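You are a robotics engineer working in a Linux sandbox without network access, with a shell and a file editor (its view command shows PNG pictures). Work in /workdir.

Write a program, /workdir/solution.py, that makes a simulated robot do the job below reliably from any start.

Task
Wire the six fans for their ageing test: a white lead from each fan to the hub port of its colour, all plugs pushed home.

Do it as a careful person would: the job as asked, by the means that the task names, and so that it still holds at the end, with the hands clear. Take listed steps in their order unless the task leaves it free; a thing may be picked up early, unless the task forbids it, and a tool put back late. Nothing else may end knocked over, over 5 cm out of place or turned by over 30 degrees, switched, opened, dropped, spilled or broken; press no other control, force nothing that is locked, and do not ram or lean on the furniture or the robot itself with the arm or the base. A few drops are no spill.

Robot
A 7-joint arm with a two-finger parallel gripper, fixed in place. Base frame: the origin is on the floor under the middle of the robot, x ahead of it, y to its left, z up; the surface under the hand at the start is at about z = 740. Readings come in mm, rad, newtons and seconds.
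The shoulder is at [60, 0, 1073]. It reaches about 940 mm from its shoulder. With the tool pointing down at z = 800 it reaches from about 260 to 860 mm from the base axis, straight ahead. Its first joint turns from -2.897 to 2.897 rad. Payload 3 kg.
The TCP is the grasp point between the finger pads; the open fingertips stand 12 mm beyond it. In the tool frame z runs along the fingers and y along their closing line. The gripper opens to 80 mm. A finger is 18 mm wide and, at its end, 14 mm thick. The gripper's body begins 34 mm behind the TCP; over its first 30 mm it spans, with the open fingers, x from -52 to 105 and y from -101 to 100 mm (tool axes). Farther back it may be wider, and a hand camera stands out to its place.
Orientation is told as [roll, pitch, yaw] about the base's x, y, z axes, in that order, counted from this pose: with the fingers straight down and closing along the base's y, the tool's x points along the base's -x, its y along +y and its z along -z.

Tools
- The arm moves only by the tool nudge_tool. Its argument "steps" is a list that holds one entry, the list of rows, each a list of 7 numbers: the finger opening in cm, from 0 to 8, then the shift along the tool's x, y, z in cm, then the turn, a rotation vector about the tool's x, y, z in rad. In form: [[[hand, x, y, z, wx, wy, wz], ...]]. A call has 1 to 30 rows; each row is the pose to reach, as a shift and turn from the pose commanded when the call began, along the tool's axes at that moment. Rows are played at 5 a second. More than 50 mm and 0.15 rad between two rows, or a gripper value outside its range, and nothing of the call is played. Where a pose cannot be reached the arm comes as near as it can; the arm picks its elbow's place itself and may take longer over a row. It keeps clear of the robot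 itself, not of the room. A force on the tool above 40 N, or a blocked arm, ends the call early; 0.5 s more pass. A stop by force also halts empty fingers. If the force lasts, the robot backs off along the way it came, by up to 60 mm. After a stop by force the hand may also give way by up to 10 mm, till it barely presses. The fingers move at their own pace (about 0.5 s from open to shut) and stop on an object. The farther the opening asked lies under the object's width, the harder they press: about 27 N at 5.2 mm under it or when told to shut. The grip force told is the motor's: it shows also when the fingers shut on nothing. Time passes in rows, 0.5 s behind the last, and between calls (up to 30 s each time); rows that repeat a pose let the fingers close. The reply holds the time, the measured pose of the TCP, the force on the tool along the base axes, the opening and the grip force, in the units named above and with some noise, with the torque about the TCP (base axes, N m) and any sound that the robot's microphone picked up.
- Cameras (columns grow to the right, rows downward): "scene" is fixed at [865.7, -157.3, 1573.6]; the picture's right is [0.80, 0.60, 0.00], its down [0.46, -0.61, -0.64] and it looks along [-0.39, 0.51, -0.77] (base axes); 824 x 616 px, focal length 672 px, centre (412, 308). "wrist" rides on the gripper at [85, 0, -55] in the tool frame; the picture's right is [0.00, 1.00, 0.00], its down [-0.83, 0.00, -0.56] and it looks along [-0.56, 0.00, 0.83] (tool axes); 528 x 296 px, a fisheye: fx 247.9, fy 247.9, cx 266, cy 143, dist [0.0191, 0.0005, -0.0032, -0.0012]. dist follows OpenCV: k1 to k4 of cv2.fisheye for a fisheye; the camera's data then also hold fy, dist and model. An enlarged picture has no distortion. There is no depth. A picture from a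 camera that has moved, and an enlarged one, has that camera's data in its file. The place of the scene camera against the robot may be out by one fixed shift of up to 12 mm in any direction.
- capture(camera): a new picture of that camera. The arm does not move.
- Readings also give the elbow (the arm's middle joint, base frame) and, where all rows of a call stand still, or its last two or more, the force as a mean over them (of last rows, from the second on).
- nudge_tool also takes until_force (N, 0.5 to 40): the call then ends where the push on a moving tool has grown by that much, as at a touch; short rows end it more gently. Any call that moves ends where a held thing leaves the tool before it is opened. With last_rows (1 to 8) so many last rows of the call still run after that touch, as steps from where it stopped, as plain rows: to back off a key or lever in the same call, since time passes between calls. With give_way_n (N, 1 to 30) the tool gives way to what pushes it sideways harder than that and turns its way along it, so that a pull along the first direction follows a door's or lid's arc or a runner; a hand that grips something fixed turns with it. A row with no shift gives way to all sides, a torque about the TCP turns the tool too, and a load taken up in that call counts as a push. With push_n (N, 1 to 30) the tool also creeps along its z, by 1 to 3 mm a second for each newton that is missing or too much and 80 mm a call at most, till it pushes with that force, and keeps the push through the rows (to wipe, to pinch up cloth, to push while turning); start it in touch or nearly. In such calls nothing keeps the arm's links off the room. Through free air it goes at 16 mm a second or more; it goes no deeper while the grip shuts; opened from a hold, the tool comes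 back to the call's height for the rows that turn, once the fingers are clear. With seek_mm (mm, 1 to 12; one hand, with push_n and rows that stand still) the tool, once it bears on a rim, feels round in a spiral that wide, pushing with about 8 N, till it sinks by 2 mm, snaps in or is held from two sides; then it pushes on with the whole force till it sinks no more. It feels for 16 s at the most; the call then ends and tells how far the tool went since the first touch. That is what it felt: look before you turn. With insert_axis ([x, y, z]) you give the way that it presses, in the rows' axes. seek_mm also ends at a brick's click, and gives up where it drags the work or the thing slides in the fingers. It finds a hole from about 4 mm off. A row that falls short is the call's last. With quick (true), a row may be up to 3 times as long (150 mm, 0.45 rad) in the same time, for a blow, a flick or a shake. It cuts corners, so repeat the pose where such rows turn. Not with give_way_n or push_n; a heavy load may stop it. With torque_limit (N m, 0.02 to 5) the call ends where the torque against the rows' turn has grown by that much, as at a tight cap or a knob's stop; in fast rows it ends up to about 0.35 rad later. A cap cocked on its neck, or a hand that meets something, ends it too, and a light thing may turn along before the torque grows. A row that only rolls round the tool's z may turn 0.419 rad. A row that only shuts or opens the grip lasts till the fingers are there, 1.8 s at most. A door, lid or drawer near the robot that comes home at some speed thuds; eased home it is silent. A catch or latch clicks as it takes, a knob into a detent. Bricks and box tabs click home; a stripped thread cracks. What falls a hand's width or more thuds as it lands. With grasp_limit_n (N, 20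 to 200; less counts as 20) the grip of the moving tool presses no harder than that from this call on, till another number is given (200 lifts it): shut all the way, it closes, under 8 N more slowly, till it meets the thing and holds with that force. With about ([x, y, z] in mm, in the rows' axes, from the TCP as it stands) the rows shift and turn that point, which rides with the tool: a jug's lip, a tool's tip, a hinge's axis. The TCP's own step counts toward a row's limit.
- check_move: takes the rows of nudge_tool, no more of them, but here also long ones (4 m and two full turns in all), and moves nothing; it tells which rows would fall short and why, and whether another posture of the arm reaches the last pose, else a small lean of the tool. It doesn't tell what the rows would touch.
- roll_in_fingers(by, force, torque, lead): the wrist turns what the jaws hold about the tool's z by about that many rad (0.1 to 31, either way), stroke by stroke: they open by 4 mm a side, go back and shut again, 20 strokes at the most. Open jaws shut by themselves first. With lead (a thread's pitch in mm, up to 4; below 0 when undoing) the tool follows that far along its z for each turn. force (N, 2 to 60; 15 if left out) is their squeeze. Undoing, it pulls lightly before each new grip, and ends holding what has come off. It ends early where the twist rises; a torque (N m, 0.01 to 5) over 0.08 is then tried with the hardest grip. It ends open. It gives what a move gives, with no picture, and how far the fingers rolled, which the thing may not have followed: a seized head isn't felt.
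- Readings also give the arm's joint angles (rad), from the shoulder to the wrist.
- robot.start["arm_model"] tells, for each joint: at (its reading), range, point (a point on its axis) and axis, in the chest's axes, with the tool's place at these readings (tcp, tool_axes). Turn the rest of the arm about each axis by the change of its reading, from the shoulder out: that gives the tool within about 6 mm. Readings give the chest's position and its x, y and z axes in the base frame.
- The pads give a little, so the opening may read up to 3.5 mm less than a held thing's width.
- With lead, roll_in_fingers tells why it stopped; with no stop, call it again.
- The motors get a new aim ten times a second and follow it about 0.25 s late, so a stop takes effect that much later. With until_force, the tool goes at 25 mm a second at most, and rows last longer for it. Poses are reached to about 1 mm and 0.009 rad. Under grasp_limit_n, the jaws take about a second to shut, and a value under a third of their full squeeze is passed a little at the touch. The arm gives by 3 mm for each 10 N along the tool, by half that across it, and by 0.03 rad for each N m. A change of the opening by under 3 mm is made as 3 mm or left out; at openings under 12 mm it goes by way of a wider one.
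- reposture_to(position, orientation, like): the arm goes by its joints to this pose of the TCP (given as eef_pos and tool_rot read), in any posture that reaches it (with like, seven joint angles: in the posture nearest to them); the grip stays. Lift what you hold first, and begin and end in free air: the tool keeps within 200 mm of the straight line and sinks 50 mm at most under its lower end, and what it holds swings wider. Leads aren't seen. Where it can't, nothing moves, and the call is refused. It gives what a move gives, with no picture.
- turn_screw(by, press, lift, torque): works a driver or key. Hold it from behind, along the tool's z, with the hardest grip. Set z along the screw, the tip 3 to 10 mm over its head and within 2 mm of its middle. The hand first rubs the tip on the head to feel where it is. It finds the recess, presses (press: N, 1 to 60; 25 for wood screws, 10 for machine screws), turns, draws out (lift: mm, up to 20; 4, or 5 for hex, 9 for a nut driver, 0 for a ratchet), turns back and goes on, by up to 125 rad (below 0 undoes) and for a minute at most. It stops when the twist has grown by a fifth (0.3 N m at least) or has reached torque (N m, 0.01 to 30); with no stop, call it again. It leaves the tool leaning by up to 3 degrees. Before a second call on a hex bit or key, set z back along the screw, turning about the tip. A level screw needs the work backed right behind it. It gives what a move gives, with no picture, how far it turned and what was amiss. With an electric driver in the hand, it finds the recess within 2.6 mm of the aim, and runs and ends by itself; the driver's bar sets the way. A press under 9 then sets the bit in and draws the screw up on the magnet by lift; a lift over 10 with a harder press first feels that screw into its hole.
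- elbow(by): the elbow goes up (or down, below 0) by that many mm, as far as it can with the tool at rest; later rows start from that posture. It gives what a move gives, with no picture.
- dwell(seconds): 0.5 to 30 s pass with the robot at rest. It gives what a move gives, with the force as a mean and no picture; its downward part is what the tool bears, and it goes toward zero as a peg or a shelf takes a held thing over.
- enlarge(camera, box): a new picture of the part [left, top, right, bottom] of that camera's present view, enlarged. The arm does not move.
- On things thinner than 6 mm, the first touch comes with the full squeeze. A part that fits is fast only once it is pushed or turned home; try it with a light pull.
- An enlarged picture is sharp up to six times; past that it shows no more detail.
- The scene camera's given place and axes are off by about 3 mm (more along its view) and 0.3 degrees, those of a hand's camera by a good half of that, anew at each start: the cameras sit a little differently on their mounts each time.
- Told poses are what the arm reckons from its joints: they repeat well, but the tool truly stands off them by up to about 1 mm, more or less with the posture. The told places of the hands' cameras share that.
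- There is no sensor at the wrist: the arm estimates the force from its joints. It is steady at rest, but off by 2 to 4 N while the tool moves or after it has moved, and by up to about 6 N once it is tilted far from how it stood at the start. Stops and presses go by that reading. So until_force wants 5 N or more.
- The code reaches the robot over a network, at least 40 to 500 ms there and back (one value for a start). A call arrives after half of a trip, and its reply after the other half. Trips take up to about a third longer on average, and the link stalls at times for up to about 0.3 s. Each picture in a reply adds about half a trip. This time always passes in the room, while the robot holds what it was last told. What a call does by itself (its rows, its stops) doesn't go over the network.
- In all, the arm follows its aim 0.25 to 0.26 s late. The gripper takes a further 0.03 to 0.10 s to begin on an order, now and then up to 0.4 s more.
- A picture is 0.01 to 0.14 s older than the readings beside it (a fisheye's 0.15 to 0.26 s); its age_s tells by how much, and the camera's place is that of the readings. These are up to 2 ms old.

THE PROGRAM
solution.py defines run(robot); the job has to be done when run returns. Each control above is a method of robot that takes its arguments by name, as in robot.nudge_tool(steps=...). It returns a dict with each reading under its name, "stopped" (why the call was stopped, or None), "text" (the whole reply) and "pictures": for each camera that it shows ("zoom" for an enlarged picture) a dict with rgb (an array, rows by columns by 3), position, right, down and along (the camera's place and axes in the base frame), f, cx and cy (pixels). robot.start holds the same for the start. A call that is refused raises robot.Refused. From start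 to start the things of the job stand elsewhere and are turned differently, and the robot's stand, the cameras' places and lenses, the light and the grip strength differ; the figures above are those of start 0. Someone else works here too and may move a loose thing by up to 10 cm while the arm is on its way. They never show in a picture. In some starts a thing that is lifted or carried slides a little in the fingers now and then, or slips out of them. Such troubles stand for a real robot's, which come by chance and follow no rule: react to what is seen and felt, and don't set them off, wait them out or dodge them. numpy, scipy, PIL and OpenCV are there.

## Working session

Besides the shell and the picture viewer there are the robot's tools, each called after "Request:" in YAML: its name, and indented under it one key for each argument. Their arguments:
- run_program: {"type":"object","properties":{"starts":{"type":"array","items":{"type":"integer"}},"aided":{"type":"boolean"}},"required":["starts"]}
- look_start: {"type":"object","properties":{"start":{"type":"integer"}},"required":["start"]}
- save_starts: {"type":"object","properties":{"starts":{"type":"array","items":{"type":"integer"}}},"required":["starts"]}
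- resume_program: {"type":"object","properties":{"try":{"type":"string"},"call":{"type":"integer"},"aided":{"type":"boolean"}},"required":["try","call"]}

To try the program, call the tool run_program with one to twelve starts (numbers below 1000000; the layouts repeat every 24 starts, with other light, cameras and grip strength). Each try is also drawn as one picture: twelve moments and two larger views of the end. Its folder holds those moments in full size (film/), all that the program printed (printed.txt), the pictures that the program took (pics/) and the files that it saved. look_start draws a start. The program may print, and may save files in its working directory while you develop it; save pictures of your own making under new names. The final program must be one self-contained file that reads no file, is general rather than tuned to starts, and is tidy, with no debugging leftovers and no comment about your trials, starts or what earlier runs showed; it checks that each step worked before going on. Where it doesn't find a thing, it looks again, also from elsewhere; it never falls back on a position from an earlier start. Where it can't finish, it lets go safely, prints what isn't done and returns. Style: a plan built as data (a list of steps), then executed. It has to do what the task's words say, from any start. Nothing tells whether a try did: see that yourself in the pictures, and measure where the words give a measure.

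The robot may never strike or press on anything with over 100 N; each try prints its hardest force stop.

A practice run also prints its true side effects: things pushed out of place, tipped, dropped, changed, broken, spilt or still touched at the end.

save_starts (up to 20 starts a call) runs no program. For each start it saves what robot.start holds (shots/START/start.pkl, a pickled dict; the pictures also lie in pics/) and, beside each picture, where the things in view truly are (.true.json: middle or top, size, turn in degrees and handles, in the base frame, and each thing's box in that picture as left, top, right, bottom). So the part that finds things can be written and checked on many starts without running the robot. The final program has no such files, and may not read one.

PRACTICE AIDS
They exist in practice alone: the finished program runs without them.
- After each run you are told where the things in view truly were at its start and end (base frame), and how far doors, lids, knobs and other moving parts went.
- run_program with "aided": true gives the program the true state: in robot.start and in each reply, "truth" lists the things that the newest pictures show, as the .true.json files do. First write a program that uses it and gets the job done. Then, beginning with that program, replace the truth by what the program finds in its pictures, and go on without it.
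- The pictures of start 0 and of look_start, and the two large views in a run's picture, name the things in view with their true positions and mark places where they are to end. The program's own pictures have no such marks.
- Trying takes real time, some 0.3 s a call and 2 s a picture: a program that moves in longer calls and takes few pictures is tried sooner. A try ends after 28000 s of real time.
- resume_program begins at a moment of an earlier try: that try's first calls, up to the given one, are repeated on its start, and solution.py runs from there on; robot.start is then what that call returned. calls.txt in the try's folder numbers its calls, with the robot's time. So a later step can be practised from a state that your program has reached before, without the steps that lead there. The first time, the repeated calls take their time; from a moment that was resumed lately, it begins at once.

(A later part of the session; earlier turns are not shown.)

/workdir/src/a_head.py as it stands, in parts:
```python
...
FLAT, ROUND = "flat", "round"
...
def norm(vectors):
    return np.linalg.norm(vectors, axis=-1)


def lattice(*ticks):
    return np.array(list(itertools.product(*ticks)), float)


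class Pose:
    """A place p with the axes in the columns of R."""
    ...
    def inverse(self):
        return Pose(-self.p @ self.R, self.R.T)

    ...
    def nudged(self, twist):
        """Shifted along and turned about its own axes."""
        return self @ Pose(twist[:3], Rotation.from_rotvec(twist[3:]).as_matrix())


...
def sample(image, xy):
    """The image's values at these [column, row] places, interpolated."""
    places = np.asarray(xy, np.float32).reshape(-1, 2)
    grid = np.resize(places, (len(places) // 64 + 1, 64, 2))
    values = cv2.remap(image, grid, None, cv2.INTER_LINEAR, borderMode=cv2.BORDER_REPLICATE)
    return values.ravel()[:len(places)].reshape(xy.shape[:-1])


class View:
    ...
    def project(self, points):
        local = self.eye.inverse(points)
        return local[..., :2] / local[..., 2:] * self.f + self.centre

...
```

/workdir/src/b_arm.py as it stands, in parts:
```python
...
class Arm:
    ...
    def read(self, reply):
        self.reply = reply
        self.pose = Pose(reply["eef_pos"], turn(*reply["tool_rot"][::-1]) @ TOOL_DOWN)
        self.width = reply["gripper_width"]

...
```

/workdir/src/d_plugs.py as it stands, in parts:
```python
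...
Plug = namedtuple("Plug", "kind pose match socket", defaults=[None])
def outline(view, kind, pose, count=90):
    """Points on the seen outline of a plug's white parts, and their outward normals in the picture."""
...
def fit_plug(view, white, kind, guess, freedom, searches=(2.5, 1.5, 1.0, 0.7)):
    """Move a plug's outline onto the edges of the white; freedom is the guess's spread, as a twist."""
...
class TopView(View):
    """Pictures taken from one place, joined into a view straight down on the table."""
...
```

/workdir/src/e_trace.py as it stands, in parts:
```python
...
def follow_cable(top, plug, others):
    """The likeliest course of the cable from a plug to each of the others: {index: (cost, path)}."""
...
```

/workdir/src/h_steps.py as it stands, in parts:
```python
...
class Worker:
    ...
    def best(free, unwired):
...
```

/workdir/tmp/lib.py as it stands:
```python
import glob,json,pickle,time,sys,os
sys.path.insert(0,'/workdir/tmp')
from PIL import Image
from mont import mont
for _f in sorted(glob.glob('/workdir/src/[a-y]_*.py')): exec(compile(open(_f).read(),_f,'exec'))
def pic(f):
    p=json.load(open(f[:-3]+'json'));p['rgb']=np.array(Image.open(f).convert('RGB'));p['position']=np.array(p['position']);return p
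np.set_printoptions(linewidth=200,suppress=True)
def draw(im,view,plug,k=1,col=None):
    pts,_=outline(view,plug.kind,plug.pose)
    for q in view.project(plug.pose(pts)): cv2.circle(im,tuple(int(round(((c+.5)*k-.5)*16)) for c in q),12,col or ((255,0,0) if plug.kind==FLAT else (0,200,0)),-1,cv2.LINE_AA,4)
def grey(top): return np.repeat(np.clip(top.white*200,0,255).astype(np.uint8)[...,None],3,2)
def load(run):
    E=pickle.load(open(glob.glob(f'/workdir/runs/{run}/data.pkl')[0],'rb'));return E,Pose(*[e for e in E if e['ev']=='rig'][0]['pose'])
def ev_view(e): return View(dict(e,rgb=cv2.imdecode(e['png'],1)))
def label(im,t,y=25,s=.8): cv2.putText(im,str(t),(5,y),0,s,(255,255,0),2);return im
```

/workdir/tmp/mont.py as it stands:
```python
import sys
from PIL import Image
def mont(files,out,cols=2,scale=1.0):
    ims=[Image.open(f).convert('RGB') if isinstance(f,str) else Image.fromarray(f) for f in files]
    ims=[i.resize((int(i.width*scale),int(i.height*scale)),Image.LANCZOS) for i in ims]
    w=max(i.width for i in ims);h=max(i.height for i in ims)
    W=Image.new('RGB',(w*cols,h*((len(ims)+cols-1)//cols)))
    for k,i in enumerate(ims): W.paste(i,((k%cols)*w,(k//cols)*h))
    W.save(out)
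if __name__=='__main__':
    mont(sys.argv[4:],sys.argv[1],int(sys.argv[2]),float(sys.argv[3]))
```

View /workdir/tmp/a.png

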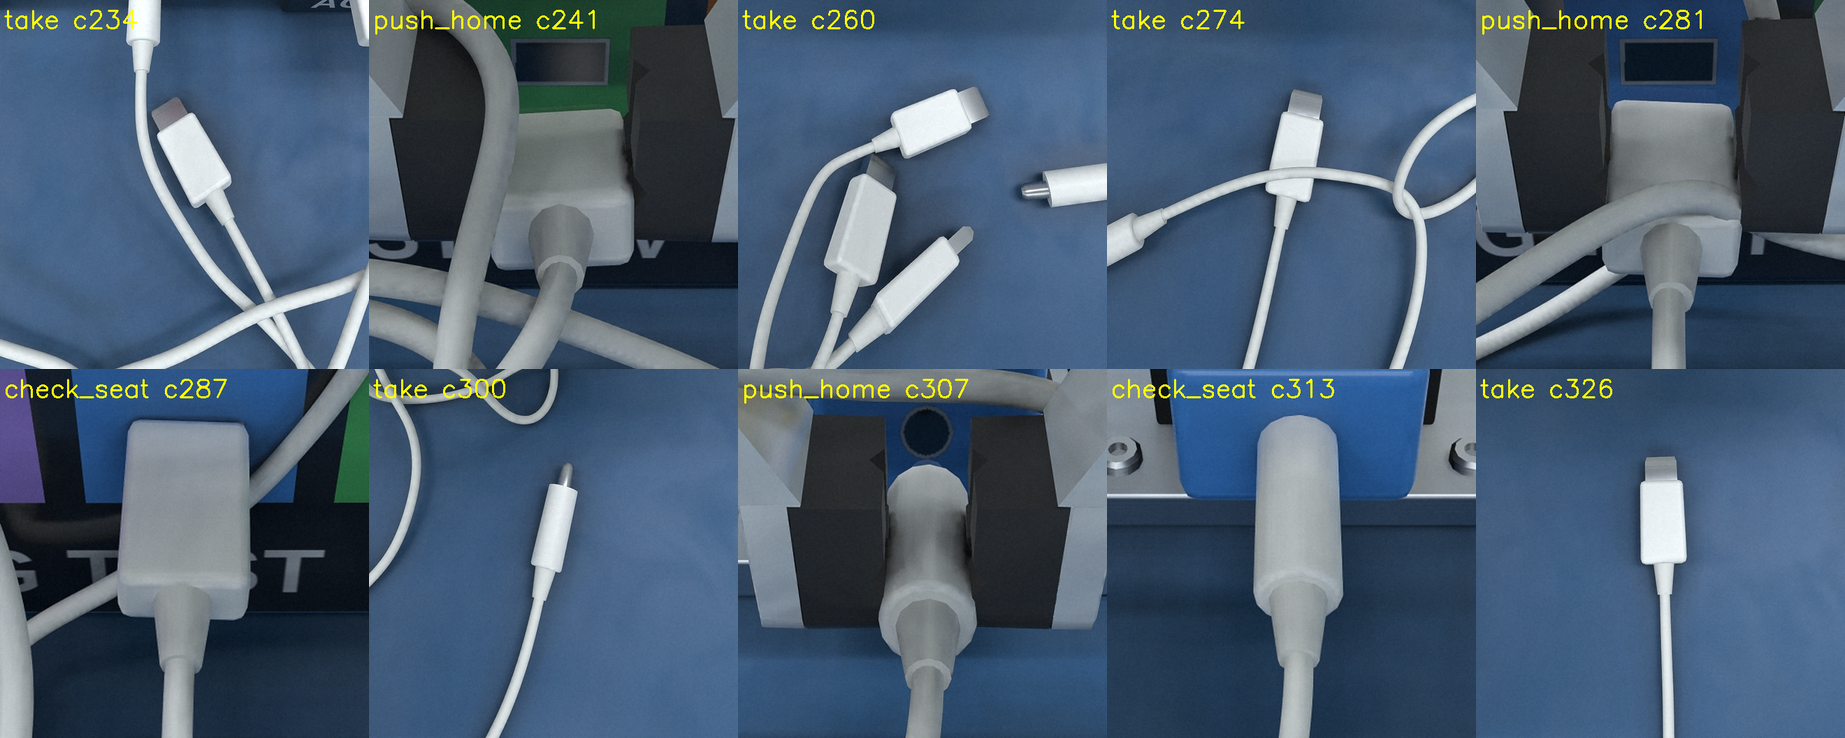

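```bash
cd /workdir && cat > tmp/mk_cases.py <<'EOF'
exec(open('/workdir/tmp/lib.py').read())
cases=[]
for s,last in ((0,5),(4,9),(5,6),(20,16)):
    E,rig=load(f'009_start{s}');prev=None
    for sv in [e for e in E if e['ev']=='survey'][:last]:
        top=TopView([ev_view(e) for e in E if e.get('ctx')=='survey' and e['n']==sv['n']],rig,(-440,-600),(90,600),.5)
        P=[Plug(k,Pose(p,R),m,so) for k,p,R,m,so in sv['plugs']];F=[p for p in P if p.kind==FLAT];R=[p for p in P if p.kind==ROUND]
        C=np.full((len(F),len(R)),80.);paths={}
        for i,a in enumerate(F):
            for j,(c,pa) in follow_cable(top,a,R).items(): C[i,j]=min(c,80);paths[i,j]=pa
        L=[(rig.inverse(paths[i,j])[:,:2],bool(F[i].socket),bool(R[j].socket)) for i,j in zip(*linear_sum_assignment(C)) if (i,j) in paths]
        for p,a,b in L:
            for q,c,d in prev or []:
                if a and not c and b==d and norm(p[-1]-q[-1])<50: cases.append((q,p,b))
                if b and not d and a==c and norm(p[0]-q[0])<12: cases.append((q[::-1],p[::-1],a))
        prev=L
pickle.dump(cases,open('tmp/cases.pkl','wb'));print(len(cases))
EOF
python tmp/mk_cases.py; cat > tmp/t10.py <<'EOF'
exec(open('/workdir/tmp/lib.py').read())
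def resampled(path,count):
    run=np.r_[0,np.cumsum(norm(np.diff(path,axis=0)))]
    return np.column_stack([np.interp(np.linspace(0,run[-1],count),run,c) for c in path.T])
def drawn_to(cables, goals):
    cables, starts = cables.copy(), cables[:, 0].copy()
    link = norm(np.diff(cables, axis=1)).mean(1)[:, None, None]
    for share in np.linspace(0, 1, 1500):
        push = np.zeros_like(cables)
        for span, stiffness in ((1, 0.4), (2, K2)):
            chord = cables[:, span:] - cables[:, :-span]
            excess = stiffness * chord * (1 - span * link / (norm(chord)[..., None] + 1e-6))
            push[:, :-span] += excess
            push[:, span:] -= excess
        size = norm(push)[..., None] + 1e-9
        fr=np.full((cables.shape[1],1),FR);fr[-1]*=30
        cables += push * np.maximum(1 - fr / size, 0)
        cables[:, 0] = starts + share * (goals - starts)
    return cables
cases=pickle.load(open('tmp/cases.pkl','rb'))
A=np.array([resampled(c[0],20) for c in cases]);B=np.array([resampled(c[1],20) for c in cases]);best=1e9,
for K2 in (0.002,0.005,0.015,.04):
  for FR in (0,.01,.03,.08):
    t=time.time();D=drawn_to(A,B[:,0]);e=norm(D-B).mean(1);print(K2,FR,np.median(e).round(1),e.mean().round(1),end=' | ')
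    if e.mean()<best[0]: best=e.mean(),D
  print(time.time()-t)
ims=[]
for a,b,d in zip(A,B,best[1]):
    im=np.zeros((190,240,3),np.uint8);m=np.r_[a,b][:,1].mean()
    for p,c in ((a,(120,120,120)),(b,(0,255,0)),(d,(255,80,80))): cv2.polylines(im,[np.c_[120-(p[:,1]-m)/2,-p[:,0]/2].astype(np.int32)],False,c,1)
    ims.append(im)
mont(ims,'tmp/a.png',7,1)
EOF
python tmp/t10.py
```

```text
21
0.002 0 23.2 32.4 | 0.002 0.01 22.4 32.5 | 0.002 0.03 22.5 33.0 | 0.002 0.08 24.0 34.4 | 0.14452242851257324
0.005 0 23.2 32.4 | 0.005 0.01 22.5 32.4 | 0.005 0.03 22.5 32.9 | 0.005 0.08 24.0 34.3 | 0.14427423477172852
0.015 0 23.1 32.2 | 0.015 0.01 22.5 32.2 | 0.015 0.03 22.3 32.6 | 0.015 0.08 23.9 33.9 | 0.1393129825592041
0.04 0 22.9 31.9 | 0.04 0.01 22.3 31.8 | 0.04 0.03 22.0 32.1 | 0.04 0.08 23.5 33.1 | 0.14135217666625977
```

View /workdir/tmp/a.png

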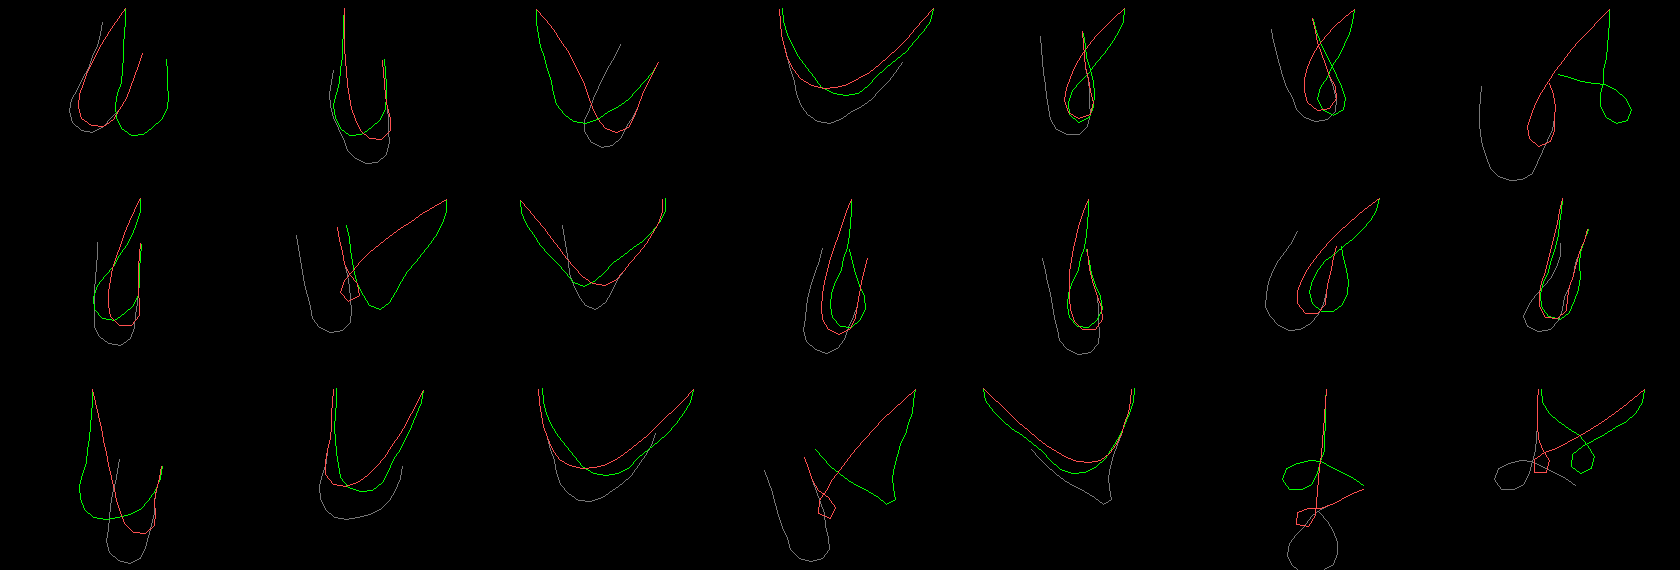

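```bash
cd /workdir && cat >> tmp/t10.py <<'EOF'
def hang(a,b,k):
    t=np.linspace(0,1,40)[:,None]
    for x in np.arange(-40,-500,-10):
        pts=[a,a+[-50,0],[x,a[1]+k*(b[1]-a[1])],[x,b[1]+k*(a[1]-b[1])],b+[-50,0],b]
        c=sum(w*t**i*(1-t)**(5-i)*np.array(p) for i,(w,p) in enumerate(zip((1,5,10,10,5,1),pts)))
        if norm(np.diff(c,axis=0)).sum()>430: break
    return c
def err(D): 
    e=np.array([norm(resampled(d,100)[:,None]-b).min(0).mean() for d,b in zip(D,B)]);f=np.array([c[2] for c in cases]);return e[~f].mean().round(1),e[f].mean().round(1)
print('pbd',err(best[1]))
for k in (0,.1,.2,.3,.4,.5): print(k,err([hang(b[0],a[-1],k) for a,b in zip(A,B)]))
EOF
python tmp/t10.py | tail -7
```

```text
pbd (np.float64(26.2), np.float64(17.0))
0 (np.float64(20.2), np.float64(18.7))
0.1 (np.float64(20.2), np.float64(17.5))
0.2 (np.float64(20.3), np.float64(16.3))
0.3 (np.float64(20.4), np.float64(15.8))
0.4 (np.float64(20.7), np.float64(15.0))
0.5 (np.float64(21.0), np.float64(15.4))
```

```bash
cd /workdir && cat > tmp/crop.py <<'EOF'
exec(open('/workdir/tmp/lib.py').read())
ims=[]
for a in sys.argv[1:]:
    run,n,x,y,h=a.split(',');x,y,h=float(x),float(y),float(h);E,rig=load(run)
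    top=TopView([ev_view(e) for e in E if e.get('ctx')=='survey' and e['n']==int(n)],rig,(x-h,y-h),(x+h,y+h),h/250)
    ims.append(label(np.rot90(grey(top)).copy(),a))
mont(ims,'tmp/a.png',min(4,len(ims)),1)
EOF
python tmp/crop.py 009_start4,1,-170,30,110 009_start4,1,-120,50,35 009_start4,2,-170,30,110 009_start4,3,-170,-40,110
```

```text
(no output)
```

View /workdir/tmp/a.png

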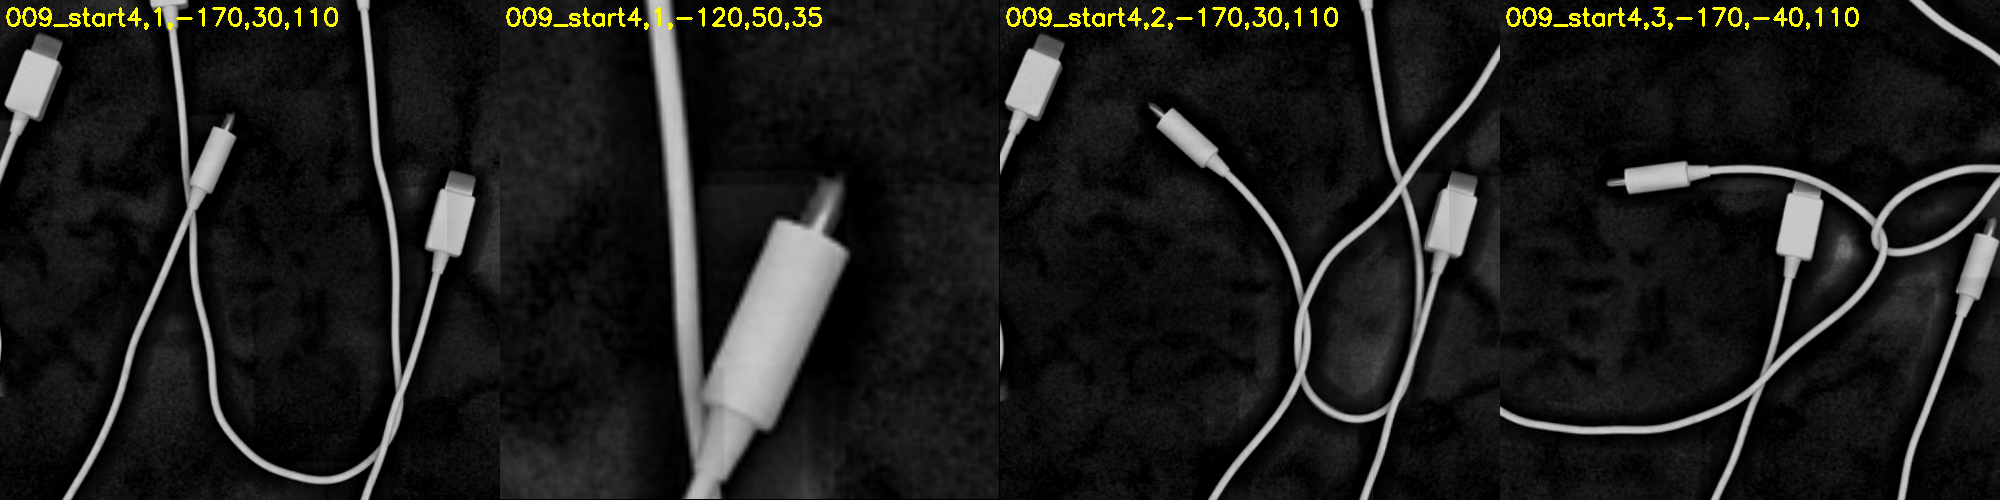

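```bash
cd /workdir && cat >> src/d_plugs.py <<'EOF'


def refind_plug(view, kind, guess, twists, freedom):
    """A plug that is off the table, searched for at these twists from the guess."""
    white = cv2.GaussianBlur(np.sqrt(view.rgb.min(2).astype(np.float32)), (0, 0), 1.0)
    per_mm = view.f / view.eye.inverse(guess.p)[2]
    points, outward = outline(view, kind, guess, 60)
    poses = [guess.nudged(twist) for twist in twists]
    pixels = view.project(np.array([pose(points) for pose in poses]))
    fall = sample(white, pixels - 0.7 * per_mm * outward) - sample(white, pixels + 0.7 * per_mm * outward)
    best = poses[np.clip(fall, -1, 2).mean(1).argmax()]
    return fit_plug(view, white ** 2, kind, best, freedom, (1.5, 1.0, 0.7, 0.7))
EOF
cat > tmp/t11.py <<'EOF'
exec(open('/workdir/tmp/lib.py').read())
ims=[];ctx=sys.argv[1];res=[]
for run in sys.argv[2:]:
    E,rig=load(run)
    for e in E:
        if e.get('ctx')==ctx:
            v=ev_view(e);kind=e['socket'][0];t=time.time()
            if ctx=='push_home':
                g=Pose(*e['tool'])@Pose(*e['held'])
                p=refind_plug(v,kind,g,lattice(np.arange(-9,9.1,1.5),[0],np.arange(-5,5.1,.7),[0],np.arange(-.48,.5,.08),[0]),(2,.5,2,.01,.1,.02))
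            else:
                g=Pose(e['socket'][2],rig.R)@Pose([-13,0,0])
                p=refind_plug(v,kind,g,lattice(np.arange(-9,3.1,1),np.arange(-2,2.1,1),[0],[0],[0],[0]),(3,1,.3,.02,.03,.03))
            d=g.inverse@p.pose;eu=np.degrees(Rotation.from_matrix(d.R).as_rotvec());tip=d([22,0,0])-[22,0,0]
            res.append([kind==FLAT,*tip,eu[1],p.match])
            im=np.clip(v.rgb*1.4,0,255).astype(np.uint8);draw(im,v,p)
            ims.append(label(label(im[::-1,::-1].copy(),f"{run[9:]} c{e['call']} {p.match:.2f}",40,1.4),f"{tip.round(1)} {eu[1]:.0f}",510,1.3))
res=np.array(res)
for k in (1,0): r=res[res[:,0]==k,1:];print(len(r),np.median(r,0).round(2),r.std(0).round(2),r.min(0).round(2),r.max(0).round(2))
o=np.argsort(-norm(res[:,1:4])-abs(res[:,4])/3)[:16]
mont([ims[k] for k in o],'tmp/a.png',8,.46)
EOF
python tmp/t11.py check_seat 009_start{0,4,5,20}; python tmp/t11.py push_home 009_start{0,4,5,20}
```

```text
17 [ 0.28  0.18  0.72 -1.46  1.  ] [0.33 0.14 0.16 0.44 0.02] [-0.39 -0.05  0.34 -2.08  0.93] [ 1.02  0.48  0.96 -0.41  1.  ]
16 [ 0.95  0.18  0.66 -1.32  0.93] [0.29 0.3  0.12 0.22 0.01] [ 0.47 -0.39  0.34 -1.79  0.91] [ 1.52  0.62  0.92 -0.79  0.95]
21 [ 2.76  0.1  -0.25 -3.98  0.95] [1.21 0.27 0.53 2.44 0.08] [-0.2  -0.54 -1.38 -6.55  0.68] [5.93 0.49 0.9  5.58 1.  ]
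20 [ -5.06  -0.05 -12.72  25.18   0.78] [4.64 0.27 3.95 7.29 0.08] [ -8.44  -0.55 -14.92  -5.14   0.55] [ 8.53  0.46  1.07 28.52  0.89]
```

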